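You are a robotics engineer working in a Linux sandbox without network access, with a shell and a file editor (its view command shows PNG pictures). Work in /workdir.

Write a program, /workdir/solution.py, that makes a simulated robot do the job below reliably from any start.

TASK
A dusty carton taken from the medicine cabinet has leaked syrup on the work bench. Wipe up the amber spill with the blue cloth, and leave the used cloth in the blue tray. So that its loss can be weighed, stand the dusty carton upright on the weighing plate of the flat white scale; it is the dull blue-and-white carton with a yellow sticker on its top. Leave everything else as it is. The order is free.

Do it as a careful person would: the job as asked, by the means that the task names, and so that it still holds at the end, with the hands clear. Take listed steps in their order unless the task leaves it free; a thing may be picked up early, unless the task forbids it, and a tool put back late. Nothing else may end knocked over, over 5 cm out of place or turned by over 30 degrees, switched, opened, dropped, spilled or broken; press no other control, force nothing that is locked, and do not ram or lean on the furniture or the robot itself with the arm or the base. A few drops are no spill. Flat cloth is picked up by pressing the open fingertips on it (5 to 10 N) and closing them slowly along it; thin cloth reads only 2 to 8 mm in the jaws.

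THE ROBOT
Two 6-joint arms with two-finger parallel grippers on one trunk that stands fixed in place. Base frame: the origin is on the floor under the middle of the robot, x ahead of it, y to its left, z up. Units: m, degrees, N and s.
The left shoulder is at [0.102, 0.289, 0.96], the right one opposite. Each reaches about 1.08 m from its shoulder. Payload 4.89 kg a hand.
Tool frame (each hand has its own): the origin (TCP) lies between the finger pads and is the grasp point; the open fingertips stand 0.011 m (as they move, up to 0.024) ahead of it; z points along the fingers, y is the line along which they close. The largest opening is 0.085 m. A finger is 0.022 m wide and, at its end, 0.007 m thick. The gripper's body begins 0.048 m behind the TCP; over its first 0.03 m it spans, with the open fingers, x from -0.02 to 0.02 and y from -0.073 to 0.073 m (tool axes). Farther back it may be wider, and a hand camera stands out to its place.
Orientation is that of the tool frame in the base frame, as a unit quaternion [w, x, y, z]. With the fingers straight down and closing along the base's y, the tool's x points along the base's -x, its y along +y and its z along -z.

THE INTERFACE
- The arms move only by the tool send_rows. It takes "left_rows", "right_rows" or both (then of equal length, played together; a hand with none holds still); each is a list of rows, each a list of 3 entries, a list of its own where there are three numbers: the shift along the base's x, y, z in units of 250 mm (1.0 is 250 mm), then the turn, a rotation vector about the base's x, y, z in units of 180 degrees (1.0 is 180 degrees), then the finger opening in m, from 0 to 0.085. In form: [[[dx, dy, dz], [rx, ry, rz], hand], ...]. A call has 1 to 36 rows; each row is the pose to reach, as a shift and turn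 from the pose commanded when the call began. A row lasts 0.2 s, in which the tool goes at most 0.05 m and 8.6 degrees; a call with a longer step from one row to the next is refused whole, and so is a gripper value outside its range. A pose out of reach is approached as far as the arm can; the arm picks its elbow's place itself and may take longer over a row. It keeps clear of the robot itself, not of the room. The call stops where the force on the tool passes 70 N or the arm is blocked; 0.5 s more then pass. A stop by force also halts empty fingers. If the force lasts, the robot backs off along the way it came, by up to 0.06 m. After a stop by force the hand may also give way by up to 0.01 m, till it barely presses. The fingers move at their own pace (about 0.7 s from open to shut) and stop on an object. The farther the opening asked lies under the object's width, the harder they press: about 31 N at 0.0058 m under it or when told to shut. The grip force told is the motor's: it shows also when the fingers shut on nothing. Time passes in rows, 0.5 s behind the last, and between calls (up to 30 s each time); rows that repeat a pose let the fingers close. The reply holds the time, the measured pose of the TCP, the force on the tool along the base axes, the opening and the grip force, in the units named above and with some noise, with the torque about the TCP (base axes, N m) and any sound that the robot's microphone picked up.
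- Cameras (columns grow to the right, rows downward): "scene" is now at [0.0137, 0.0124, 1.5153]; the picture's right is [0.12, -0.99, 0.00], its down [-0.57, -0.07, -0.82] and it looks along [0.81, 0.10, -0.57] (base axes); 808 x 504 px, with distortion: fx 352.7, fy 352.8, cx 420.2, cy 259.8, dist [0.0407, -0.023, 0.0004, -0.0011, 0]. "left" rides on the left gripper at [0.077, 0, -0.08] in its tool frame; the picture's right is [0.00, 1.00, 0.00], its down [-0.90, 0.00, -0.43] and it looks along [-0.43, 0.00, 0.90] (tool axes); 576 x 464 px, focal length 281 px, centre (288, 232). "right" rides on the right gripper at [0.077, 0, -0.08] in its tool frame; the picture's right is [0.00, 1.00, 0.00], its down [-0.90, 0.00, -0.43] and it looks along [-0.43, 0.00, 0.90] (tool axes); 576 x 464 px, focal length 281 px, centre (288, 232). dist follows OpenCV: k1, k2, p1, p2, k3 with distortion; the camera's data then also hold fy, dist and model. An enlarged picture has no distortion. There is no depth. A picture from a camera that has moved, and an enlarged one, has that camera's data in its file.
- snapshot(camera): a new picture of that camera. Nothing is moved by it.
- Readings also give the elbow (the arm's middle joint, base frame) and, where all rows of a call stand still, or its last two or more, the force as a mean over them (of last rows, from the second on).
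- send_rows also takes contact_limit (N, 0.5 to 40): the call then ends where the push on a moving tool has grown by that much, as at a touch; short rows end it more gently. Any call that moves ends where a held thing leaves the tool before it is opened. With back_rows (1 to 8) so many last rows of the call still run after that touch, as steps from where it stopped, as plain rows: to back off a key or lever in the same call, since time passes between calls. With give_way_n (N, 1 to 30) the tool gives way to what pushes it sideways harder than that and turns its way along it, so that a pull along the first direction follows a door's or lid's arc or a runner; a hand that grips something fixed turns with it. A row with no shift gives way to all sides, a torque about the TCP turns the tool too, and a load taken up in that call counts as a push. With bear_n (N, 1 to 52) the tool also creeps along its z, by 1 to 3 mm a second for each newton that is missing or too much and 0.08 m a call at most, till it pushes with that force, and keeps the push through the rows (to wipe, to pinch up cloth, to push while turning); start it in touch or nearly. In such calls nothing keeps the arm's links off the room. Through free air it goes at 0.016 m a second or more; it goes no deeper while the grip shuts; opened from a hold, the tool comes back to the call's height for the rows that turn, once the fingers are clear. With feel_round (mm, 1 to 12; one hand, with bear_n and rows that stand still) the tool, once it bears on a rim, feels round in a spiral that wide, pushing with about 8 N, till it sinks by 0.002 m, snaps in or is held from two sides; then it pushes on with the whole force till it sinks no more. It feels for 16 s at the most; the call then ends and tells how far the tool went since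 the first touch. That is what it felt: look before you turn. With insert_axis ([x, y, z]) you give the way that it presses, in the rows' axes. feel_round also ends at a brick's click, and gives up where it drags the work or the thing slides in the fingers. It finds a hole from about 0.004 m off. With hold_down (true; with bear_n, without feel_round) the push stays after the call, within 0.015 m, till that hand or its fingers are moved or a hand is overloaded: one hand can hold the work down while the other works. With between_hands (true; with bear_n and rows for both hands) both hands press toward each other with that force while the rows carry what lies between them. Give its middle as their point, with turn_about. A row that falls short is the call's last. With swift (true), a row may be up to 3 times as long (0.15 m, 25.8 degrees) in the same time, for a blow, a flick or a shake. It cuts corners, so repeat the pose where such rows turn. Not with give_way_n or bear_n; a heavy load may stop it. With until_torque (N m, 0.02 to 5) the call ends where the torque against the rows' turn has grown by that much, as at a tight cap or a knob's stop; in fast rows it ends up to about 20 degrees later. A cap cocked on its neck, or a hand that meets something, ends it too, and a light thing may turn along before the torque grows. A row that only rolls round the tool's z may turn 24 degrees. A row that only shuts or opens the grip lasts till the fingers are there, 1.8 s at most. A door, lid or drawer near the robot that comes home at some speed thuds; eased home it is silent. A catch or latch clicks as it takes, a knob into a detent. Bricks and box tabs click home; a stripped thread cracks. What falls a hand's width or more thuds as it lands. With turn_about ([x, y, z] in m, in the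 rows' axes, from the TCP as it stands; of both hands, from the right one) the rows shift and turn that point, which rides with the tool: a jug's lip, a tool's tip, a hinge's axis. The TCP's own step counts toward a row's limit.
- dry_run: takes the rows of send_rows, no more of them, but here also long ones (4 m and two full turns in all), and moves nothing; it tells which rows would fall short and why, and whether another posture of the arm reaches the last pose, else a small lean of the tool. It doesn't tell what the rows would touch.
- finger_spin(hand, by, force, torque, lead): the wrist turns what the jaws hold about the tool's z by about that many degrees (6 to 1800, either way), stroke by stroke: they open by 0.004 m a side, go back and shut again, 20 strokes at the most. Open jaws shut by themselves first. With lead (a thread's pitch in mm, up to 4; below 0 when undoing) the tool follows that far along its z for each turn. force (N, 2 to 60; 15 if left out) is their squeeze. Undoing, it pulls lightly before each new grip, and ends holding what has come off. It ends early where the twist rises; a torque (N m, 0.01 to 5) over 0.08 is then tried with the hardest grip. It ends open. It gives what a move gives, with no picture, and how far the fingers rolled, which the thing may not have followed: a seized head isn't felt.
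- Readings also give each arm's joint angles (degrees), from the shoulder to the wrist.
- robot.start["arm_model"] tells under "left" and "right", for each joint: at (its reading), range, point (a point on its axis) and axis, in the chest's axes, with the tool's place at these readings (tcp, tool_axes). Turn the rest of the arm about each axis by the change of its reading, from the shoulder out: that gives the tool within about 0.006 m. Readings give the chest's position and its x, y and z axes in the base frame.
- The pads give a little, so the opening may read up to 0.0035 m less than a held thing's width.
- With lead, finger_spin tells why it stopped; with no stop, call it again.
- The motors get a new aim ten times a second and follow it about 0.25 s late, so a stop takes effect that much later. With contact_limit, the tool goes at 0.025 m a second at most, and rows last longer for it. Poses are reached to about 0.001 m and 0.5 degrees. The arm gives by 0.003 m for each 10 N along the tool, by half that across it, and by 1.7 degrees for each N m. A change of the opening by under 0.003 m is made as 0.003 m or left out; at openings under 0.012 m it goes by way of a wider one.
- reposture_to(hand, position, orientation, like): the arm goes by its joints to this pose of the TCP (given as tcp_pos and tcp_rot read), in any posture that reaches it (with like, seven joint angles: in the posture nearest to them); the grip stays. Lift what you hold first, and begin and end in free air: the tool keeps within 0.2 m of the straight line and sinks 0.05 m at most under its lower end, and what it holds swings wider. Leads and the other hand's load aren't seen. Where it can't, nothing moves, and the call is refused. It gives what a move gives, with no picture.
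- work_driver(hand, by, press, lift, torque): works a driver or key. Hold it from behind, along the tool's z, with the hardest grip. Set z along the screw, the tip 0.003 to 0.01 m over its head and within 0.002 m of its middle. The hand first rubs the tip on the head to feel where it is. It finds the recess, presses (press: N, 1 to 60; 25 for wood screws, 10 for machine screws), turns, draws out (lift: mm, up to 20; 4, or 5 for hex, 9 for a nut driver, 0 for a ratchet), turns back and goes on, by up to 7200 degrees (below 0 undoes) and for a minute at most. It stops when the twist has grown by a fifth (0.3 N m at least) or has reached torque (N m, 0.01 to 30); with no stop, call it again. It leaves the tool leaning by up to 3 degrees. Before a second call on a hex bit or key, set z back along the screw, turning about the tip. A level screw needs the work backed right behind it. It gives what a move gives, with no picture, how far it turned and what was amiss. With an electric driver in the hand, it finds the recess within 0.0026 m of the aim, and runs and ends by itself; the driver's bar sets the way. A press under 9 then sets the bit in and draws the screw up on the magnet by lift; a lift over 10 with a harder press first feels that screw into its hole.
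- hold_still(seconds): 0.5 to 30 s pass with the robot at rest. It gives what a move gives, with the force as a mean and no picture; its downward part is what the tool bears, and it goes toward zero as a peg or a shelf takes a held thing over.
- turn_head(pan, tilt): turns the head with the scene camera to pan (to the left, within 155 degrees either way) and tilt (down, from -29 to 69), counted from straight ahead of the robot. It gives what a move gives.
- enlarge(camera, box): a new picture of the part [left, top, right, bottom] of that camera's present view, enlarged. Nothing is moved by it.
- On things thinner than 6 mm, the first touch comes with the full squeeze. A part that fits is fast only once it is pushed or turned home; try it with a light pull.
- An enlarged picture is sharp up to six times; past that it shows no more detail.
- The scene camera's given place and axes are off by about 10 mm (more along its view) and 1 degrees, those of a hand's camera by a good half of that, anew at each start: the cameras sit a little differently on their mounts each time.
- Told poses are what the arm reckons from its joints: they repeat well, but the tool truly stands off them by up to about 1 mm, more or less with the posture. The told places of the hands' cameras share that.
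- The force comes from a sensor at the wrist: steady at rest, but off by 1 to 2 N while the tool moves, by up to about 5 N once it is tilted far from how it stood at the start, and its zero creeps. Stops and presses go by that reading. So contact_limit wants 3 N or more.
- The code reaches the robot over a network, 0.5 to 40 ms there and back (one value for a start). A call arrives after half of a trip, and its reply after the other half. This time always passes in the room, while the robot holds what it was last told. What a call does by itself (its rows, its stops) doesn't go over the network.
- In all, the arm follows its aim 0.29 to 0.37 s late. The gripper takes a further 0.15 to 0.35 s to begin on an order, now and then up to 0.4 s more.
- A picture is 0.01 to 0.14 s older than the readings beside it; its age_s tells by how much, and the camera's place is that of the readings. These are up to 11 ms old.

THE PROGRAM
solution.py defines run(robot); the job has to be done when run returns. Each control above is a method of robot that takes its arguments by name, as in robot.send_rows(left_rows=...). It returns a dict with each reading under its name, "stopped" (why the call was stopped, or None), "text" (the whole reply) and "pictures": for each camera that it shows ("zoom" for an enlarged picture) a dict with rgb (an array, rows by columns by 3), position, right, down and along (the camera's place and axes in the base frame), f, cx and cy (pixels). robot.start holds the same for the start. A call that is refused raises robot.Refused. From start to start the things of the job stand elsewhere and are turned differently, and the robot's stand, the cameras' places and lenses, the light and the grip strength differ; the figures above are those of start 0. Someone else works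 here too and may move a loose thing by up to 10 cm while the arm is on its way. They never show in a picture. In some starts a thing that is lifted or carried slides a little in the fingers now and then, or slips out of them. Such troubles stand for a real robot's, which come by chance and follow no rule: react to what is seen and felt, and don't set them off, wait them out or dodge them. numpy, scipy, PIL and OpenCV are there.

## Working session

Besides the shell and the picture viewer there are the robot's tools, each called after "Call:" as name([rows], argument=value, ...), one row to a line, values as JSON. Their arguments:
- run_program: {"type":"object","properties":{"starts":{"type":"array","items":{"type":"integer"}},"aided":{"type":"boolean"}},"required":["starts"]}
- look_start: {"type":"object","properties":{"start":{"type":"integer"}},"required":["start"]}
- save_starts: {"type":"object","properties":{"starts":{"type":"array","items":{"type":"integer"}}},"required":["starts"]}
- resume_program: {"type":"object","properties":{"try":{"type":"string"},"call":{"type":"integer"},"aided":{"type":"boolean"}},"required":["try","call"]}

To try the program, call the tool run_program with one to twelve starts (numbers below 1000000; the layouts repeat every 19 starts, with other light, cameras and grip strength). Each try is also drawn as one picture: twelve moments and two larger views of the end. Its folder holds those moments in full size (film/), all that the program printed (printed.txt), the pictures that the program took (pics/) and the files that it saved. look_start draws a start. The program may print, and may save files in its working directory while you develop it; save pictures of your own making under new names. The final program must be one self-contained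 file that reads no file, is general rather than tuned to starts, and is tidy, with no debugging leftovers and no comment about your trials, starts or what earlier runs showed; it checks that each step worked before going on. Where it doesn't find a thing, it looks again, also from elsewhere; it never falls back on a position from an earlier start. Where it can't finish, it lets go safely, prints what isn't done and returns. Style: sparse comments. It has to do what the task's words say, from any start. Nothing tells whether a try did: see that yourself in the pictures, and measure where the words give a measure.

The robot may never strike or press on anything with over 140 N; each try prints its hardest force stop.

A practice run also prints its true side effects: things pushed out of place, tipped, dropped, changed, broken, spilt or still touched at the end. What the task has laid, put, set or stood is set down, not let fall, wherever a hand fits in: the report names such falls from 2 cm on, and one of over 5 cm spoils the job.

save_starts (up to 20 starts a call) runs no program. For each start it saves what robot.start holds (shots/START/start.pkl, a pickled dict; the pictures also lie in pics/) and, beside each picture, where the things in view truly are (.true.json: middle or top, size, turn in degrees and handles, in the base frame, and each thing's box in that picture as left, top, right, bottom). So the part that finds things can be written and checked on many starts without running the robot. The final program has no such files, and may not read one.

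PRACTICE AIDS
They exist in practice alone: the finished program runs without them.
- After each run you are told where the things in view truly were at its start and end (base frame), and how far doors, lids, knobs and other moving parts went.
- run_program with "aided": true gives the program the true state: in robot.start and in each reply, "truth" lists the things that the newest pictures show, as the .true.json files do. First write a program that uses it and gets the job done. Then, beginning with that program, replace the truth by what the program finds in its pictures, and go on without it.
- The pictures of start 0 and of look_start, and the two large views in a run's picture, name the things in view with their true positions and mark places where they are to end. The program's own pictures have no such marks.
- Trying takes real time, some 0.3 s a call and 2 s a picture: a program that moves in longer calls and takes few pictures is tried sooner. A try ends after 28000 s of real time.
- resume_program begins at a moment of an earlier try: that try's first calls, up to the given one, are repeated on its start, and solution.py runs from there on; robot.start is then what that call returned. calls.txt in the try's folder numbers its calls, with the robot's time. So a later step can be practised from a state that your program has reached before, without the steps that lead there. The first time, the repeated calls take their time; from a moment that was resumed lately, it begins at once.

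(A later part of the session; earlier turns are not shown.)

Call:
run_program(starts=[0,1,2,3,4,5,6,7,8,10,12,14], aided=true)

```text
start 0: the program ran to its end; ended at 42 s after 33 calls; force stops 0; side effects: none; picture: runs/005_start0/film.png
truly, at the start (base frame, m): cleaning cloth middle [1.009, 0.152, 0.81], its own corners [[1.099, 0.102, 0.804], [0.96, 0.07, 0.801], [0.897, 0.188, 0.801], [1.063, 0.244, 0.801]], 51% lying open; blue stock tray middle [0.72, 0.435, 0.825], turned 157.0 degrees; multivitamin carton dated 01/27 middle [0.658, 0.131, 0.855], turned 33.0 degrees; bench scale pan top [0.74, -0.248, 0.818], turned 180.0 degrees; bench scale tare button middle [0.685, -0.144, 0.819], slid to -0.0 (shut 0.0, open 0.002); bench scale middle [0.74, -0.23, 0.809], turned 180.0 degrees; vitamin C syrup carton flap middle [0.94, 0.39, 0.915], turned to -0.0 degrees (shut 0.0, open 170.0); multivitamin carton flap middle [0.94, 0.3, 0.911], turned to -0.0 degrees (shut 0.0, open 170.0); opened vitamin C syrup carton middle [0.94, 0.39, 0.857], turned -94.0 degrees
truly, at the end (base frame, m): cleaning cloth middle [1.009, 0.152, 0.81], its own corners [[1.099, 0.102, 0.804], [0.96, 0.07, 0.801], [0.897, 0.188, 0.801], [1.063, 0.244, 0.801]], 51% lying open; blue stock tray middle [0.72, 0.435, 0.825], turned 157.0 degrees; multivitamin carton dated 01/27 middle [0.74, -0.248, 0.873], turned 14.0 degrees; bench scale pan top [0.74, -0.248, 0.818], turned 180.0 degrees; multivitamin carton flap middle [0.94, 0.3, 0.911], turned to -0.0 degrees (shut 0.0, open 170.0); vitamin C syrup carton flap middle [0.94, 0.39, 0.915], turned to -0.0 degrees (shut 0.0, open 170.0); opened multivitamin carton middle [0.94, 0.3, 0.855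], turned -90.0 degrees; opened vitamin C syrup carton middle [0.94, 0.39, 0.857], turned -94.0 degrees; lid middle [1.04, 0.4, 0.892], turned -90.0 degrees; dosing cup middle [0.94, 0.49, 0.821], turned -90.0 degrees; cough syrup carton flap middle [1.088, 0.302, 0.926], turned to 125.0 degrees (shut 0.0, open 170.0); opened cough syrup carton middle [1.05, 0.3, 0.853], turned -86.0 degrees; cough syrup bottle middle [1.04, 0.4, 0.848], turned -90.0 degrees; left bench drawer middle [0.816, 0.328, 0.678], slid to 0.0 (shut 0.0, open 0.32); expired cough syrup carton middle [0.935, 0.585, 0.853], turned -96.0 degrees
truly, parts that move: bench scale tare button slides from 0 (shut) to 2 (open) mm: -0 at the start, -0 to -0 on the way, -0 at the end; vitamin C syrup carton flap turns from 0 (shut) to 170 (open) degrees: -0 at the start, -0 to -0 on the way, -0 at the end; multivitamin carton flap turns from 0 (shut) to 170 (open) degrees: -0 at the start, -0 to -0 on the way, -0 at the end; left bench drawer slides from 0 (shut) to 320 (open) mm: 0 at the start, 0 to 0 on the way, 0 at the end; middle bench drawer slides from 0 (shut) to 320 (open) mm: 0 at the start, 0 to 0 on the way, 0 at the end; cough syrup carton flap turns from 0 (shut) to 170 (open) degrees: 125 at the start, 125 to 125 on the way, 125 at the end
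     1.8 left [0.4497, 0.5801, 1.1499] F [-0.1, -0.7, -0.1] w 0.0853 g 0.0 el 100  
     4.7 right [0.45, -0.5497, 1.15] F [0.0, 0.4, -0.6] w 0.0853 g 0.1 el 101  
plan right 33.0 0 14.18335466856087
    10.3 right [0.6574, 0.1307, 1.0644] F [0.1, 0.2, 0.1] w 0.0853 g 0.1 el 32  
    11.7 right [0.6583, 0.1311, 0.9604] F [-0.2, 0.0, -0.3] w 0.0853 g 0.1 el 49  
    13.3 right [0.658, 0.1311, 0.8851] F [-0.2, 0.0, 0.6] w 0.0853 g 0.1 el 56  
    14.9 right [0.6583, 0.1309, 0.885] F [-0.6, 0.0, 0.5] w 0.0449 g 25.9 el 56  
    16.4 right [0.6581, 0.131, 0.9197] F [0.2, 0.3, -2.1] w 0.0449 g 26.7 el 54  
TRUTH multivitamin carton dated ([0.658, 0.131, 0.89], 33.0, 0)
    19.2 right [0.7395, -0.0475, 0.9201] F [-0.1, 1.1, -1.6] w 0.0449 g 26.2 el 64  
    22.1 right [0.7403, -0.2489, 0.9199] F [-0.2, 0.4, -1.7] w 0.0449 g 26.9 el 80  
TRUTH multivitamin carton dated ([0.74, -0.249, 0.89], 14.0, 1)
    24.0 right [0.7406, -0.2477, 0.9035] F [-0.4, -0.2, 1.0] w 0.0449 g 26.3 el 82 stopped in row 7 (right hand): the force on the tool changed by as much as was asked; the commanded pose now l 
    26.2 right [0.7405, -0.2478, 0.9034] F [-0.5, -0.3, -0.3] w 0.0853 g 0.0 el 82  
    27.9 right [0.7402, -0.2478, 0.9932] F [-0.7, 0.7, -0.5] w 0.0853 g 0.1 el 74  
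TRUTH multivitamin carton dated ([0.74, -0.248, 0.873], 14.0, 0)
    31.1 right [0.45, -0.5498, 1.1499] F [-0.8, 0.2, -0.6] w 0.0853 g 0.1 el 101  
    33.5 left [0.6701, 0.4349, 1.1197] F [0.1, -0.8, -0.4] w 0.0853 g 0.1 el 77  
    36.0 left [0.7394, 0.1119, 1.0305] F [0.3, -0.1, 0.1] w 0.0853 g 0.1 el 60  
    37.8 left [0.871, 0.1736, 0.9598] F [-0.1, -0.9, -0.3] w 0.0853 g 0.0 el 66  
    39.2 left [0.9396, 0.1628, 0.8797] F [-0.1, -1.2, -1.2] w 0.0853 g 0.0 el 61  
    41.8 left [0.7008, 0.3003, 1.1006] F [0.3, -0.6, 0.3] w 0.0853 g 0.1 el 73

start 1: the program ran to its end; ended at 40 s after 33 calls; force stops 0; side effects: none; picture: runs/005_start1/film.png
truly, at the start (base frame, m): cleaning cloth middle [1.059, 0.152, 0.81], its own corners [[1.149, 0.102, 0.804], [1.01, 0.07, 0.801], [0.947, 0.188, 0.801], [1.113, 0.244, 0.801]], 51% lying open; blue stock tray middle [0.763, 0.425, 0.825], turned -174.0 degrees; multivitamin carton dated 01/27 middle [0.723, -0.051, 0.855], turned -8.0 degrees; bench scale pan top [0.79, -0.248, 0.818], turned 180.0 degrees; bench scale tare button middle [0.735, -0.144, 0.819], slid to -0.0 (shut 0.0, open 0.002); bench scale middle [0.79, -0.23, 0.809], turned 180.0 degrees; multivitamin carton flap middle [0.99, 0.3, 0.911], turned to -0.0 degrees (shut 0.0, open 170.0); vitamin C syrup carton flap middle [0.99, 0.39, 0.915], turned to -0.0 degrees (shut 0.0, open 170.0)
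truly, at the end (base frame, m): cleaning cloth middle [1.059, 0.152, 0.81], its own corners [[1.149, 0.102, 0.804], [1.01, 0.07, 0.801], [0.947, 0.188, 0.801], [1.113, 0.244, 0.801]], 51% lying open; blue stock tray middle [0.763, 0.425, 0.825], turned -174.0 degrees; multivitamin carton dated 01/27 middle [0.791, -0.248, 0.873], turned 13.0 degrees; bench scale pan top [0.79, -0.248, 0.818], turned 180.0 degrees; multivitamin carton flap middle [0.99, 0.3, 0.911], turned to -0.0 degrees (shut 0.0, open 170.0); vitamin C syrup carton flap middle [0.99, 0.39, 0.915], turned to -0.0 degrees (shut 0.0, open 170.0); opened multivitamin carton middle [0.99, 0.3, 0.855], turned -90.0 degrees; opened vitamin C syrup carton middle [0.99, 0.39, 0.857], turned -94.0 degrees; dosing cup middle [0.99, 0.49, 0.821], turned -90.0 degrees
truly, parts that move: bench scale tare button slides from 0 (shut) to 2 (open) mm: -0 at the start, -0 to -0 on the way, -0 at the end; multivitamin carton flap turns from 0 (shut) to 170 (open) degrees: -0 at the start, -0 to -0 on the way, -0 at the end; vitamin C syrup carton flap turns from 0 (shut) to 170 (open) degrees: -0 at the start, -0 to -0 on the way, -0 at the end; middle bench drawer slides from 0 (shut) to 320 (open) mm: 0 at the start, 0 to 0 on the way, 0 at the end; left bench drawer slides from 0 (shut) to 320 (open) mm: 0 at the start, 0 to 0 on the way, 0 at the end; cough syrup carton flap turns from 0 (shut) to 170 (open) degrees: 125 at the start, 125 to 125 on the way, 125 at the end
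     2.5 left [0.4493, 0.5801, 1.1498] F [0.8, -0.4, -0.3] w 0.0852 g 0.0 el 100  
     5.2 right [0.4498, -0.5501, 1.1497] F [-0.2, 0.2, 0.0] w 0.0852 g 0.0 el 101  
plan right -8.0 0 13.25861066847534
    10.1 right [0.7232, -0.0501, 1.0651] F [-0.7, -0.1, -0.3] w 0.0852 g 0.0 el 51  
    11.3 right [0.7235, -0.0518, 0.9607] F [-0.6, 0.0, 0.3] w 0.0852 g 0.1 el 65  
    12.8 right [0.7224, -0.0507, 0.8845] F [0.0, -0.7, 0.8] w 0.0852 g 0.0 el 71  
    14.7 right [0.7224, -0.051, 0.8845] F [0.2, -1.2, 0.6] w 0.0449 g 34.8 el 71  
    16.1 right [0.7229, -0.051, 0.9204] F [0.3, 0.0, -2.2] w 0.0449 g 35.2 el 68  
TRUTH multivitamin carton dated ([0.724, -0.051, 0.891], -8.0, 0)
    17.6 right [0.7901, -0.0511, 0.919] F [-0.5, 0.0, -1.1] w 0.0449 g 35.5 el 52  
    20.2 right [0.79, -0.2485, 0.9209] F [-0.3, 0.4, -1.4] w 0.0449 g 35.6 el 70  
TRUTH multivitamin carton dated ([0.791, -0.248, 0.892], 13.0, 1)
    22.1 right [0.7901, -0.248, 0.9026] F [0.1, -0.5, 1.7] w 0.0449 g 35.8 el 72 stopped in row 7 (right hand): the force on the tool changed by as much as was asked; the commanded pose now l 
    24.2 right [0.7901, -0.248, 0.9026] F [-0.1, -0.5, 0.9] w 0.0852 g 0.1 el 71  
    25.9 right [0.79, -0.2473, 0.993] F [-0.1, -0.1, -0.6] w 0.0852 g 0.2 el 64  
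TRUTH multivitamin carton dated ([0.791, -0.248, 0.873], 13.0, 0)
    29.1 right [0.4498, -0.5496, 1.1491] F [-0.1, -0.3, 0.2] w 0.0852 g 0.0 el 101  
    31.6 left [0.7138, 0.4251, 1.1198] F [0.3, 0.3, -0.1] w 0.0852 g 0.1 el 69  
    34.0 left [0.7391, 0.1122, 1.0301] F [-0.4, 0.5, 0.2] w 0.0852 g 0.0 el 60  
    35.9 left [0.9202, 0.171, 0.9601] F [-0.3, -0.4, -0.2] w 0.0852 g 0.1 el 52  
    37.3 left [0.9896, 0.1621, 0.8798] F [-0.1, -0.5, -0.1] w 0.0852 g 0.0 el 46  
    40.0 left [0.7002, 0.3001, 1.0999] F [0.1, 0.4, 0.0] w 0.0852 g 0.1 el 73

start 2: the program ran to its end; ended at 40 s after 33 calls; force stops 0; side effects: none; picture: runs/005_start2/film.png
truly, at the start (base frame, m): cleaning cloth middle [1.009, 0.202, 0.81], its own corners [[1.099, 0.152, 0.804], [0.96, 0.12, 0.801], [0.896, 0.239, 0.801], [1.063, 0.294, 0.801]], 51% lying open; blue stock tray middle [0.693, 0.532, 0.825], turned 175.0 degrees; multivitamin carton dated 01/27 middle [0.653, 0.012, 0.855], turned -165.0 degrees; bench scale pan top [0.74, -0.198, 0.818], turned 180.0 degrees; bench scale tare button middle [0.685, -0.094, 0.819], slid to -0.0 (shut 0.0, open 0.002); bench scale middle [0.74, -0.18, 0.809], turned 180.0 degrees
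truly, at the end (base frame, m): cleaning cloth middle [1.009, 0.202, 0.81], its own corners [[1.099, 0.152, 0.804], [0.96, 0.12, 0.801], [0.896, 0.239, 0.801], [1.063, 0.294, 0.801]], 51% lying open; blue stock tray middle [0.693, 0.532, 0.825], turned 175.0 degrees; multivitamin carton dated 01/27 middle [0.739, -0.198, 0.873], turned -162.0 degrees; bench scale pan top [0.74, -0.198, 0.818], turned -180.0 degrees; multivitamin carton flap middle [0.94, 0.35, 0.911], turned to -0.0 degrees (shut 0.0, open 170.0); vitamin C syrup carton flap middle [0.94, 0.44, 0.915], turned to -0.0 degrees (shut 0.0, open 170.0); opened multivitamin carton middle [0.94, 0.35, 0.855], turned -90.0 degrees; opened vitamin C syrup carton middle [0.94, 0.44, 0.857], turned -94.0 degrees; lid middle [1.04, 0.45, 0.892], turned -90.0 degrees; cough syrup carton flap middle [1.087, 0.353, 0.926], turned to 125.0 degrees (shut 0.0, open 170.0); opened cough syrup carton middle [1.05, 0.35, 0.853], turned -86.0 degrees; dosing cup middle [0.94, 0.54, 0.821], turned -90.0 degrees; left bench drawer middle [0.815, 0.378, 0.678], slid to 0.0 (shut 0.0, open 0.32)
truly, parts that move: bench scale tare button slides from 0 (shut) to 2 (open) mm: -0 at the start, -0 to -0 on the way, -0 at the end; middle bench drawer slides from 0 (shut) to 320 (open) mm: 0 at the start, 0 to 0 on the way, 0 at the end; multivitamin carton flap turns from 0 (shut) to 170 (open) degrees: -0 at the start, -0 to -0 on the way, -0 at the end; vitamin C syrup carton flap turns from 0 (shut) to 170 (open) degrees: -0 at the start, -0 to -0 on the way, -0 at the end; cough syrup carton flap turns from 0 (shut) to 170 (open) degrees: 125 at the start, 125 to 125 on the way, 125 at the end; left bench drawer slides from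 0 (shut) to 320 (open) mm: 0 at the start, 0 to 0 on the way, 0 at the end
     2.4 left [0.4498, 0.5801, 1.1504] F [-0.4, -0.6, -0.2] w 0.0853 g 0.1 el 100  
     5.5 right [0.4496, -0.5504, 1.1501] F [0.4, 0.1, -0.3] w 0.0853 g 0.0 el 101  
plan right 15.000000000000007 0 18.10054145567881
    10.6 right [0.6526, 0.0126, 1.0644] F [0.5, 0.0, -0.2] w 0.0853 g 0.1 el 59  
    11.9 right [0.6537, 0.012, 0.9605] F [0.5, -0.4, 0.5] w 0.0853 g 0.1 el 71  
    13.4 right [0.6534, 0.0121, 0.8852] F [0.3, -0.5, -0.2] w 0.0853 g 0.1 el 76  
    15.0 right [0.6533, 0.012, 0.8852] F [0.3, -0.5, -0.2] w 0.0452 g 30.6 el 76  
    16.5 right [0.6529, 0.0118, 0.9192] F [-0.1, -0.6, -1.9] w 0.0452 g 31.0 el 74  
TRUTH multivitamin carton dated ([0.653, 0.012, 0.889], -165.0, 0)
    18.2 right [0.7395, 0.0016, 0.9203] F [0.0, -0.3, -1.8] w 0.0452 g 31.2 el 57  
    20.9 right [0.7404, -0.1975, 0.9206] F [0.2, 0.1, -1.6] w 0.0452 g 30.9 el 77  
TRUTH multivitamin carton dated ([0.74, -0.198, 0.89], -162.0, 0)
    22.8 right [0.7398, -0.1978, 0.9034] F [0.3, 0.0, 0.0] w 0.0452 g 31.3 el 79 stopped in row 7 (right hand): the force on the tool changed by as much as was asked; the commanded pose now l 
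    24.8 right [0.7398, -0.1978, 0.9034] F [0.7, -0.3, 0.1] w 0.0853 g 0.1 el 79  
    26.5 right [0.7398, -0.1983, 0.9933] F [-0.1, -0.1, -0.4] w 0.0853 g 0.2 el 71  
TRUTH multivitamin carton dated ([0.739, -0.198, 0.873], -162.0, 0)
TRUTH bench scale pan ([0.74, -0.198, 0.818], -180.0, None)
    29.8 right [0.4504, -0.5494, 1.1495] F [0.6, -0.1, -0.4] w 0.0853 g 0.1 el 101  
    31.8 left [0.6429, 0.5316, 1.1198] F [-0.1, 0.2, -0.1] w 0.0853 g 0.0 el 80  
    34.5 left [0.7404, 0.1626, 1.0296] F [-0.1, -0.1, -0.6] w 0.0853 g 0.1 el 65  
    36.0 left [0.8689, 0.2164, 0.9607] F [-0.3, 1.5, -0.1] w 0.0853 g 0.1 el 69  
    37.3 left [0.9399, 0.2093, 0.8797] F [-0.5, 1.0, -0.4] w 0.0853 g 0.1 el 64  
    39.8 left [0.6999, 0.3002, 1.0998] F [-0.4, 0.0, 0.2] w 0.0853 g 0.2 el 73

start 3: the program ran to its end; ended at 41 s after 33 calls; force stops 0; side effects: scale was pushed out of place; picture: runs/005_start3/film.png
truly, at the start (base frame, m): cleaning cloth middle [1.009, 0.152, 0.81], its own corners [[1.099, 0.102, 0.804], [0.96, 0.07, 0.801], [0.897, 0.188, 0.801], [1.063, 0.244, 0.801]], 51% lying open; blue stock tray middle [0.724, 0.415, 0.825], turned -11.0 degrees; multivitamin carton dated 01/27 middle [0.639, 0.049, 0.855], turned 33.0 degrees; bench scale pan top [0.74, -0.248, 0.818], turned 180.0 degrees; bench scale tare button middle [0.685, -0.144, 0.819], slid to -0.0 (shut 0.0, open 0.002); bench scale middle [0.74, -0.23, 0.809], turned 180.0 degrees; multivitamin carton flap middle [0.94, 0.3, 0.911], turned to -0.0 degrees (shut 0.0, open 170.0); vitamin C syrup carton flap middle [0.94, 0.39, 0.915], turned to -0.0 degrees (shut 0.0, open 170.0); opened multivitamin carton middle [0.94, 0.3, 0.855], turned -90.0 degrees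; opened vitamin C syrup carton middle [0.94, 0.39, 0.857], turned -94.0 degrees; multivitamin carton middle [0.935, -0.14, 0.855], turned -97.0 degrees
truly, at the end (base frame, m): cleaning cloth middle [1.009, 0.152, 0.81], its own corners [[1.099, 0.102, 0.804], [0.96, 0.07, 0.801], [0.897, 0.188, 0.801], [1.063, 0.244, 0.801]], 51% lying open; blue stock tray middle [0.724, 0.415, 0.825], turned -11.0 degrees; multivitamin carton dated 01/27 middle [0.731, -0.234, 0.855], turned 14.0 degrees; bench scale pan top [0.77, -0.382, 0.818], turned -166.0 degrees; multivitamin carton flap middle [0.94, 0.3, 0.911], turned to -0.0 degrees (shut 0.0, open 170.0); vitamin C syrup carton flap middle [0.94, 0.39, 0.915], turned to -0.0 degrees (shut 0.0, open 170.0); opened multivitamin carton middle [0.94, 0.3, 0.855], turned -90.0 degrees; opened vitamin C syrup carton middle [0.94, 0.39, 0.857], turned -94.0 degrees; lid middle [1.04, 0.4, 0.892], turned -90.0 degrees; dosing cup middle [0.94, 0.49, 0.821], turned -90.0 degrees; cough syrup carton flap middle [1.088, 0.302, 0.926], turned to 125.0 degrees (shut 0.0, open 170.0); opened cough syrup carton middle [1.05, 0.3, 0.853], turned -86.0 degrees; left bench drawer middle [0.816, 0.328, 0.678], slid to 0.0 (shut 0.0, open 0.32); cough syrup bottle middle [1.04, 0.4, 0.848], turned -90.0 degrees; expired cough syrup carton middle [0.935, 0.585, 0.853], turned -96.0 degrees
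truly, parts that move: bench scale tare button slides from 0 (shut) to 2 (open) mm: -0 at the start, -0 to -0 on the way, -0 at the end; multivitamin carton flap turns from 0 (shut) to 170 (open) degrees: -0 at the start, -0 to -0 on the way, -0 at the end; vitamin C syrup carton flap turns from 0 (shut) to 170 (open) degrees: -0 at the start, -0 to -0 on the way, -0 at the end; middle bench drawer slides from 0 (shut) to 320 (open) mm: 0 at the start, 0 to 0 on the way, 0 at the end; left bench drawer slides from 0 (shut) to 320 (open) mm: 0 at the start, 0 to 0 on the way, 0 at the end; cough syrup carton flap turns from 0 (shut) to 170 (open) degrees: 125 at the start, 125 to 125 on the way, 125 at the end
     2.5 left [0.4495, 0.5798, 1.1497] F [0.4, 0.0, -0.1] w 0.0852 g 0.1 el 100  
     5.5 right [0.4501, -0.5495, 1.1503] F [-0.1, 0.5, 0.2] w 0.0852 g 0.0 el 101  
plan right 33.0 0 14.187357428645884
    10.6 right [0.6387, 0.0498, 1.065] F [-0.3, 0.1, 0.0] w 0.0852 g 0.0 el 55  
    11.9 right [0.6395, 0.0476, 0.9591] F [0.0, 0.2, -0.2] w 0.0852 g 0.1 el 68  
    13.3 right [0.6391, 0.049, 0.8851] F [-0.2, 0.0, 0.4] w 0.0852 g 0.0 el 74  
    15.0 right [0.639, 0.049, 0.8852] F [-0.3, 0.0, 0.5] w 0.0449 g 37.2 el 74  
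    16.4 right [0.6387, 0.0488, 0.9199] F [0.3, 0.1, -2.1] w 0.0449 g 37.6 el 72  
TRUTH multivitamin carton dated ([0.638, 0.049, 0.89], 33.0, 0)
    18.6 right [0.7397, -0.0479, 0.921] F [-1.8, 1.3, 2.1] w 0.046 g 41.2 el 64  
    21.4 right [0.7407, -0.246, 0.9207] F [0.7, 6.0, 4.9] w 0.046 g 41.4 el 81  
TRUTH multivitamin carton dated ([0.733, -0.241, 0.857], 14.0, 8)
TRUTH bench scale pan ([0.77, -0.382, 0.818], -166.0, None)
    22.5 right [0.7403, -0.2471, 0.921] F [0.0, 4.7, 2.1] w 0.046 g 40.6 el 81 stopped in row 2 (right hand): the force on the tool changed by as much as was asked; the commanded pose now l 
    24.3 right [0.7404, -0.2476, 0.9211] F [0.1, 0.7, -0.2] w 0.0852 g 0.0 el 81  
    25.9 right [0.7406, -0.2475, 1.0107] F [-0.4, 0.1, -0.1] w 0.0852 g 0.0 el 73  
TRUTH multivitamin carton dated ([0.731, -0.234, 0.855], 14.0, 0)
    29.0 right [0.4495, -0.5496, 1.1501] F [0.2, 0.5, 0.0] w 0.0852 g 0.3 el 101  
    32.1 left [0.6739, 0.4156, 1.1203] F [0.4, -0.5, 0.0] w 0.0852 g 0.1 el 77  
    34.5 left [0.7399, 0.1117, 1.0299] F [0.3, 0.3, -0.5] w 0.0852 g 0.1 el 60  
    36.2 left [0.8702, 0.1737, 0.9609] F [0.4, -0.1, 0.2] w 0.0852 g 0.1 el 65  
    37.5 left [0.9398, 0.1627, 0.879] F [0.6, 0.8, -0.5] w 0.0852 g 0.1 el 61  
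    40.8 left [0.7007, 0.2988, 1.0995] F [0.7, 0.1, -0.5] w 0.0852 g 0.1 el 72

start 4: the program ran to its end; ended at 42 s after 33 calls; force stops 0; side effects: none; picture: runs/005_start4/film.png
truly, at the start (base frame, m): cleaning cloth middle [1.009, 0.102, 0.81], its own corners [[1.099, 0.052, 0.804], [0.96, 0.02, 0.801], [0.897, 0.138, 0.801], [1.063, 0.194, 0.801]], 51% lying open; blue stock tray middle [0.74, 0.39, 0.825], turned -166.0 degrees; multivitamin carton dated 01/27 middle [0.668, 0.085, 0.855], turned 62.0 degrees; bench scale pan top [0.74, -0.298, 0.818], turned 180.0 degrees; bench scale tare button middle [0.685, -0.194, 0.819], slid to -0.0 (shut 0.0, open 0.002); multivitamin carton flap middle [0.94, 0.25, 0.911], turned to -0.0 degrees (shut 0.0, open 170.0); vitamin C syrup carton flap middle [0.94, 0.34, 0.915], turned to -0.0 degrees (shut 0.0, open 170.0); bench scale middle [0.74, -0.28, 0.809], turned 180.0 degrees; opened multivitamin carton middle [0.94, 0.25, 0.855], turned -90.0 degrees; opened vitamin C syrup carton middle [0.94, 0.34, 0.857], turned -94.0 degrees
truly, at the end (base frame, m): cleaning cloth middle [1.009, 0.102, 0.81], its own corners [[1.099, 0.052, 0.804], [0.96, 0.02, 0.801], [0.897, 0.138, 0.801], [1.063, 0.194, 0.801]], 51% lying open; blue stock tray middle [0.74, 0.39, 0.825], turned -166.0 degrees; multivitamin carton dated 01/27 middle [0.739, -0.298, 0.873], turned 10.0 degrees; bench scale pan top [0.74, -0.298, 0.818], turned 180.0 degrees; vitamin C syrup carton flap middle [0.94, 0.34, 0.915], turned to -0.0 degrees (shut 0.0, open 170.0); multivitamin carton flap middle [0.94, 0.25, 0.911], turned to -0.0 degrees (shut 0.0, open 170.0); opened vitamin C syrup carton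 middle [0.94, 0.34, 0.857], turned -94.0 degrees; opened multivitamin carton middle [0.94, 0.25, 0.855], turned -90.0 degrees; dosing cup middle [0.94, 0.44, 0.821], turned -90.0 degrees; lid middle [1.04, 0.35, 0.892], turned -90.0 degrees; expired cough syrup carton middle [0.935, 0.535, 0.853], turned -96.0 degrees; cough syrup carton flap middle [1.088, 0.252, 0.926], turned to 125.0 degrees (shut 0.0, open 170.0); cough syrup bottle middle [1.04, 0.35, 0.848], turned -90.0 degrees; opened cough syrup carton middle [1.05, 0.25, 0.853], turned -86.0 degrees; left bench drawer middle [0.816, 0.278, 0.678], slid to 0.0 (shut 0.0, open 0.32)
truly, parts that move: bench scale tare button slides from 0 (shut) to 2 (open) mm: -0 at the start, -0 to -0 on the way, -0 at the end; multivitamin carton flap turns from 0 (shut) to 170 (open) degrees: -0 at the start, -0 to -0 on the way, -0 at the end; vitamin C syrup carton flap turns from 0 (shut) to 170 (open) degrees: -0 at the start, -0 to -0 on the way, -0 at the end; left bench drawer slides from 0 (shut) to 320 (open) mm: 0 at the start, 0 to 0 on the way, 0 at the end; middle bench drawer slides from 0 (shut) to 320 (open) mm: 0 at the start, 0 to 0 on the way, 0 at the end; cough syrup carton flap turns from 0 (shut) to 170 (open) degrees: 125 at the start, 125 to 125 on the way, 125 at the end
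     2.6 left [0.4494, 0.5799, 1.15] F [0.6, 0.5, 0.0] w 0.0851 g 0.0 el 100  
     5.5 right [0.4499, -0.5498, 1.1505] F [0.5, 0.4, 0.4] w 0.0851 g 0.1 el 101  
plan right 62.0 0 10.170823510284137
    10.9 right [0.6676, 0.0849, 1.0645] F [0.5, 0.1, 0.6] w 0.0851 g 0.0 el 42  
    12.3 right [0.6683, 0.085, 0.9605] F [0.1, 0.3, 1.0] w 0.0851 g 0.0 el 56  
    13.9 right [0.6684, 0.0851, 0.8844] F [0.5, 0.0, 0.6] w 0.0851 g 0.1 el 62  
    15.7 right [0.6684, 0.085, 0.8844] F [0.4, -0.1, 1.0] w 0.0449 g 35.0 el 62  
    17.2 right [0.6678, 0.0847, 0.9201] F [0.0, -0.1, -1.3] w 0.0449 g 35.2 el 60  
TRUTH multivitamin carton dated ([0.668, 0.084, 0.891], 62.0, 0)
    20.0 right [0.7397, -0.0978, 0.9196] F [0.4, 0.6, -1.4] w 0.0449 g 35.3 el 69  
    22.9 right [0.7399, -0.2982, 0.9205] F [0.4, 0.7, -1.0] w 0.0449 g 34.9 el 83  
TRUTH multivitamin carton dated ([0.739, -0.298, 0.891], 10.0, 0)
    24.8 right [0.7396, -0.2982, 0.9066] F [-0.3, 0.2, 2.0] w 0.0449 g 35.3 el 84 stopped in row 6 (right hand): the force on the tool changed by as much as was asked; the commanded pose now l 
    26.3 right [0.7396, -0.2982, 0.9065] F [0.2, 0.0, 1.3] w 0.0851 g 0.0 el 84  
    28.0 right [0.7399, -0.2983, 0.9965] F [0.5, -0.1, -0.1] w 0.0851 g 0.1 el 77  
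TRUTH multivitamin carton dated ([0.739, -0.298, 0.873], 10.0, 0)
    31.0 right [0.45, -0.549, 1.1498] F [0.6, 0.2, 0.2] w 0.0851 g 0.0 el 101  
    33.4 left [0.69, 0.3898, 1.1198] F [0.0, 0.0, -0.1] w 0.0851 g 0.1 el 74  
    36.0 left [0.7399, 0.0624, 1.0299] F [0.0, 0.1, -0.2] w 0.0851 g 0.0 el 55  
    38.0 left [0.8713, 0.13, 0.9599] F [-0.5, 0.1, 0.1] w 0.0851 g 0.0 el 62  
    39.4 left [0.941, 0.1161, 0.8805] F [-1.1, 0.7, 0.8] w 0.0851 g 0.2 el 57  
    42.2 left [0.7, 0.2999, 1.0992] F [0.5, 0.0, -0.1] w 0.0851 g 0.1 el 73

start 5: the program ran to its end; ended at 39 s after 33 calls; force stops 0; side effects: scale was pushed out of place; picture: runs/005_start5/film.png
truly, at the start (base frame, m): cleaning cloth middle [1.009, 0.102, 0.81], its own corners [[1.099, 0.052, 0.804], [0.96, 0.02, 0.801], [0.897, 0.138, 0.801], [1.063, 0.194, 0.801]], 51% lying open; blue stock tray middle [0.743, 0.374, 0.825], turned 161.0 degrees; multivitamin carton dated 01/27 middle [0.864, -0.083, 0.855], turned -178.0 degrees; bench scale pan top [0.74, -0.298, 0.818], turned 180.0 degrees; bench scale tare button middle [0.685, -0.194, 0.819], slid to -0.0 (shut 0.0, open 0.002); vitamin C syrup carton flap middle [0.94, 0.34, 0.915], turned to -0.0 degrees (shut 0.0, open 170.0); bench scale middle [0.74, -0.28, 0.809], turned 180.0 degrees; multivitamin carton flap middle [0.94, 0.25, 0.911], turned to -0.0 degrees (shut 0.0, open 170.0); opened vitamin C syrup carton middle [0.94, 0.34, 0.857], turned -94.0 degrees; opened multivitamin carton middle [0.94, 0.25, 0.855], turned -90.0 degrees; dosing cup middle [0.94, 0.44, 0.821], turned -90.0 degrees; expired cough syrup carton middle [0.935, 0.535, 0.853], turned -96.0 degrees; lid middle [1.04, 0.35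, 0.892], turned -90.0 degrees; multivitamin carton middle [0.935, -0.19, 0.855], turned -97.0 degrees; multivitamin carton middle [0.94, -0.28, 0.855], turned -86.0 degrees; vitamin C syrup carton middle [0.932, -0.37, 0.857], turned -79.0 degrees
truly, at the end (base frame, m): cleaning cloth middle [1.009, 0.102, 0.81], its own corners [[1.099, 0.052, 0.804], [0.96, 0.02, 0.801], [0.897, 0.138, 0.801], [1.063, 0.194, 0.801]], 51% lying open; blue stock tray middle [0.743, 0.374, 0.825], turned 161.0 degrees; multivitamin carton dated 01/27 middle [0.767, -0.283, 0.855], turned -165.0 degrees; bench scale pan top [0.733, -0.438, 0.818], turned 174.0 degrees; vitamin C syrup carton flap middle [0.94, 0.34, 0.915], turned to -0.0 degrees (shut 0.0, open 170.0); multivitamin carton flap middle [0.94, 0.25, 0.911], turned to -0.0 degrees (shut 0.0, open 170.0); opened vitamin C syrup carton middle [0.94, 0.34, 0.857], turned -94.0 degrees; opened multivitamin carton middle [0.94, 0.25, 0.855], turned -90.0 degrees; dosing cup middle [0.94, 0.44, 0.821], turned -90.0 degrees; lid middle [1.04, 0.35, 0.892], turned -90.0 degrees; expired cough syrup carton middle [0.935, 0.535, 0.853], turned -96.0 degrees; cough syrup carton flap middle [1.088, 0.252, 0.926], turned to 125.0 degrees (shut 0.0, open 170.0); cough syrup bottle middle [1.04, 0.35, 0.848], turned -90.0 degrees; opened cough syrup carton middle [1.05, 0.25, 0.853], turned -86.0 degrees; left bench drawer middle [0.816, 0.278, 0.678], slid to 0.0 (shut 0.0, open 0.32)
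truly, parts that move: bench scale tare button slides from 0 (shut) to 2 (open) mm: -0 at the start, -0 to -0 on the way, -0 at the end; vitamin C syrup carton flap turns from 0 (shut) to 170 (open) degrees: -0 at the start, -0 to -0 on the way, -0 at the end; multivitamin carton flap turns from 0 (shut) to 170 (open) degrees: -0 at the start, -0 to -0 on the way, -0 at the end; spray bottle trigger turns from 0 (shut) to 20 (open) degrees: -0 at the start, -0 to -0 on the way, -0 at the end; middle bench drawer slides from 0 (shut) to 320 (open) mm: 0 at the start, 0 to 0 on the way, 0 at the end; cough syrup carton flap turns from 0 (shut) to 170 (open) degrees: 125 at the start, 125 to 125 on the way, 125 at the end; left bench drawer slides from 0 (shut) to 320 (open) mm: 0 at the start, 0 to 0 on the way, 0 at the end
     2.5 left [0.4492, 0.5797, 1.1497] F [0.3, -0.2, 0.2] w 0.0851 g 0.1 el 100  
     4.9 right [0.45, -0.5497, 1.1507] F [0.6, 0.8, -0.2] w 0.0851 g 0.0 el 101  
plan right 1.9999999999999858 0 10.178984402627597
    10.2 right [0.8472, -0.1011, 1.0669] F [0.3, -0.1, -0.2] w 0.0851 g 0.1 el 2  ['right hand out of reach, approached as far as the arm can: row 16 (row 16: joint 3 at its end (1 is at the shoulder); short by 0.025 m and 0.0 degrees)']
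    11.7 right [0.863, -0.0839, 0.9608] F [0.5, 0.4, 0.2] w 0.0851 g 0.1 el 24  
    13.2 right [0.864, -0.0828, 0.8847] F [0.4, 0.6, 0.8] w 0.0851 g 0.0 el 35  
    14.8 right [0.864, -0.0826, 0.885] F [0.6, 0.1, 0.1] w 0.0452 g 29.1 el 35  
    16.3 right [0.8641, -0.0833, 0.9193] F [0.8, 0.3, -1.6] w 0.0452 g 28.8 el 31  
TRUTH multivitamin carton dated ([0.864, -0.083, 0.889], -178.0, 0)
    18.5 right [0.7406, -0.0978, 0.9207] F [0.6, -0.2, -1.1] w 0.0448 g 29.0 el 69  
    21.3 right [0.7405, -0.2967, 0.9213] F [0.3, 4.9, 3.3] w 0.0456 g 29.5 el 83  
TRUTH multivitamin carton dated ([0.767, -0.287, 0.858], -170.0, 5)
TRUTH bench scale pan ([0.733, -0.437, 0.818], 174.0, None)
    22.4 right [0.7402, -0.297, 0.9213] F [0.1, 4.2, 1.3] w 0.0456 g 30.0 el 83 stopped in row 3 (right hand): the force on the tool changed by as much as was asked; the commanded pose now l 
    24.0 right [0.7403, -0.2979, 0.9213] F [-0.1, 0.8, 0.3] w 0.0847 g 0.0 el 83  
    25.7 right [0.7395, -0.2979, 1.0111] F [0.6, 0.2, -0.7] w 0.0847 g 0.1 el 76  
TRUTH multivitamin carton dated ([0.767, -0.283, 0.855], -165.0, 0)
TRUTH bench scale pan ([0.733, -0.438, 0.818], 174.0, None)
    28.5 right [0.4504, -0.5497, 1.15] F [0.8, 0.8, -0.1] w 0.0847 g 0.1 el 101  
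    30.8 left [0.693, 0.3741, 1.1203] F [-0.5, 0.4, 0.0] w 0.0851 g 0.0 el 73  
    33.3 left [0.74, 0.0621, 1.03] F [-0.3, 0.1, 0.3] w 0.0851 g 0.0 el 54  
    35.1 left [0.8713, 0.1303, 0.9595] F [-0.7, -1.4, 0.2] w 0.0851 g 0.0 el 62  
    36.5 left [0.9411, 0.1159, 0.8801] F [-0.5, -1.4, 0.3] w 0.0851 g 0.1 el 57  
    39.2 left [0.6989, 0.2997, 1.0998] F [0.4, -0.5, -0.2] w 0.0851 g 0.0 el 73

start 6: the program ran to its end; ended at 39 s after 33 calls; force stops 0; side effects: none; picture: runs/005_start6/film.png
truly, at the start (base frame, m): cleaning cloth middle [1.009, 0.202, 0.81], its own corners [[1.099, 0.152, 0.804], [0.96, 0.12, 0.801], [0.896, 0.239, 0.801], [1.063, 0.294, 0.801]], 51% lying open; blue stock tray middle [0.724, 0.525, 0.825], turned 89.0 degrees; multivitamin carton dated 01/27 middle [0.864, -0.088, 0.855], turned -6.0 degrees; bench scale pan top [0.74, -0.198, 0.818], turned 180.0 degrees; vitamin C syrup carton flap middle [0.94, 0.44, 0.915], turned to -0.0 degrees (shut 0.0, open 170.0); multivitamin carton flap middle [0.94, 0.35, 0.911], turned to -0.0 degrees (shut 0.0, open 170.0); bench scale tare button middle [0.685, -0.094, 0.819], slid to -0.0 (shut 0.0, open 0.002); opened vitamin C syrup carton middle [0.94, 0.44, 0.857], turned -94.0 degrees; bench scale middle [0.74, -0.18, 0.809], turned 180.0 degrees; opened multivitamin carton middle [0.94, 0.35, 0.855], turned -90.0 degrees; dosing cup middle [0.94, 0.54, 0.821], turned -90.0 degrees; expired cough syrup carton middle [0.935, 0.635, 0.853], turned -96.0 degrees; lid middle [1.04, 0.45, 0.892], turned -90.0 degrees
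truly, at the end (base frame, m): cleaning cloth middle [1.009, 0.202, 0.81], its own corners [[1.099, 0.152, 0.804], [0.96, 0.12, 0.801], [0.896, 0.239, 0.801], [1.063, 0.294, 0.801]], 51% lying open; blue stock tray middle [0.724, 0.525, 0.825], turned 89.0 degrees; multivitamin carton dated 01/27 middle [0.74, -0.197, 0.873], turned 18.0 degrees; bench scale pan top [0.74, -0.198, 0.818], turned -180.0 degrees; multivitamin carton flap middle [0.94, 0.35, 0.911], turned to -0.0 degrees (shut 0.0, open 170.0); vitamin C syrup carton flap middle [0.94, 0.44, 0.915], turned to -0.0 degrees (shut 0.0, open 170.0); opened multivitamin carton middle [0.94, 0.35, 0.855], turned -90.0 degrees; opened vitamin C syrup carton middle [0.94, 0.44, 0.857], turned -94.0 degrees; lid middle [1.04, 0.45, 0.892], turned -90.0 degrees; cough syrup carton flap middle [1.087, 0.353, 0.926], turned to 125.0 degrees (shut 0.0, open 170.0); opened cough syrup carton middle [1.05, 0.35, 0.853], turned -86.0 degrees; dosing cup middle [0.94, 0.54, 0.821], turned -90.0 degrees; left bench drawer middle [0.815, 0.378, 0.678], slid to 0.0 (shut 0.0, open 0.32)
truly, parts that move: vitamin C syrup carton flap turns from 0 (shut) to 170 (open) degrees: -0 at the start, -0 to -0 on the way, -0 at the end; multivitamin carton flap turns from 0 (shut) to 170 (open) degrees: -0 at the start, -0 to -0 on the way, -0 at the end; bench scale tare button slides from 0 (shut) to 2 (open) mm: -0 at the start, -0 to -0 on the way, -0 at the end; middle bench drawer slides from 0 (shut) to 320 (open) mm: 0 at the start, 0 to 0 on the way, 0 at the end; spray bottle trigger turns from 0 (shut) to 20 (open) degrees: -0 at the start, -0 to -0 on the way, -0 at the end; cough syrup carton flap turns from 0 (shut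) to 170 (open) degrees: 125 at the start, 125 to 125 on the way, 125 at the end; left bench drawer slides from 0 (shut) to 320 (open) mm: 0 at the start, 0 to 0 on the way, 0 at the end
     2.1 left [0.4501, 0.5794, 1.1498] F [0.5, 0.0, 0.1] w 0.0852 g 0.0 el 100  
     5.2 right [0.4494, -0.5504, 1.1501] F [0.1, 0.3, 0.2] w 0.0852 g 0.2 el 101  
plan right -6.0 0 18.093077510663132
    10.5 right [0.8492, -0.1027, 1.0668] F [0.0, 0.2, 0.2] w 0.0852 g 0.1 el 5  ['right hand out of reach, approached as far as the arm can: row 16 (row 16: joint 3 at its end (1 is at the shoulder); short by 0.021 m and 0.0 degrees)']
    11.8 right [0.864, -0.0885, 0.9604] F [0.4, 0.2, 0.3] w 0.0852 g 0.0 el 25  
    13.2 right [0.8642, -0.0877, 0.8844] F [0.1, -0.2, 0.3] w 0.0852 g 0.1 el 36  
    14.7 right [0.8642, -0.0878, 0.8845] F [-0.2, -0.8, -0.2] w 0.0449 g 27.5 el 36  
    16.2 right [0.8641, -0.0874, 0.9197] F [-0.1, -0.2, -1.9] w 0.0449 g 26.6 el 32  
TRUTH multivitamin carton dated ([0.864, -0.087, 0.89], -6.0, 0)
    18.3 right [0.7396, -0.0888, 0.9195] F [-0.1, -0.3, -1.6] w 0.0449 g 26.9 el 69  
    20.1 right [0.7405, -0.198, 0.9203] F [0.2, 0.3, -1.4] w 0.0449 g 27.2 el 78  
TRUTH multivitamin carton dated ([0.741, -0.198, 0.889], 18.0, 0)
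    22.0 right [0.7404, -0.1978, 0.9049] F [-0.3, 0.4, 0.9] w 0.0449 g 27.2 el 79 stopped in row 7 (right hand): the force on the tool changed by as much as was asked; the commanded pose now l 
    23.7 right [0.7404, -0.1978, 0.9049] F [-0.2, 0.2, 0.4] w 0.0852 g 0.1 el 79  
    25.3 right [0.7395, -0.1977, 0.9949] F [0.0, 0.0, -0.3] w 0.0852 g 0.1 el 72  
TRUTH multivitamin carton dated ([0.74, -0.197, 0.873], 18.0, 0)
TRUTH bench scale pan ([0.74, -0.198, 0.818], -180.0, None)
    28.6 right [0.4505, -0.5498, 1.1502] F [0.3, 0.3, -0.4] w 0.0852 g 0.0 el 101  
    30.7 left [0.6739, 0.525, 1.1194] F [0.3, 0.2, 0.3] w 0.0852 g 0.1 el 75  
    33.4 left [0.7405, 0.1615, 1.0305] F [0.5, 0.1, 0.3] w 0.0852 g 0.0 el 65  
    34.9 left [0.8691, 0.2172, 0.961] F [-0.7, 0.4, 0.5] w 0.0852 g 0.0 el 69  
    36.1 left [0.9393, 0.2089, 0.8791] F [-1.1, 1.0, 0.4] w 0.0852 g 0.0 el 65  
    38.9 left [0.7006, 0.3005, 1.1004] F [-0.1, 0.0, 0.1] w 0.0852 g 0.1 el 73

start 7: the program ran to its end; ended at 41 s after 33 calls; force stops 0; side effects: none; picture: runs/005_start7/film.png
truly, at the start (base frame, m): cleaning cloth middle [1.009, 0.202, 0.81], its own corners [[1.099, 0.152, 0.804], [0.96, 0.12, 0.801], [0.896, 0.239, 0.801], [1.063, 0.294, 0.801]], 51% lying open; blue stock tray middle [0.726, 0.49, 0.825], turned -168.0 degrees; multivitamin carton dated 01/27 middle [0.854, 0.069, 0.855], turned -125.0 degrees; bench scale pan top [0.74, -0.198, 0.818], turned 180.0 degrees; bench scale tare button middle [0.685, -0.094, 0.819], slid to -0.0 (shut 0.0, open 0.002); bench scale middle [0.74, -0.18, 0.809], turned 180.0 degrees
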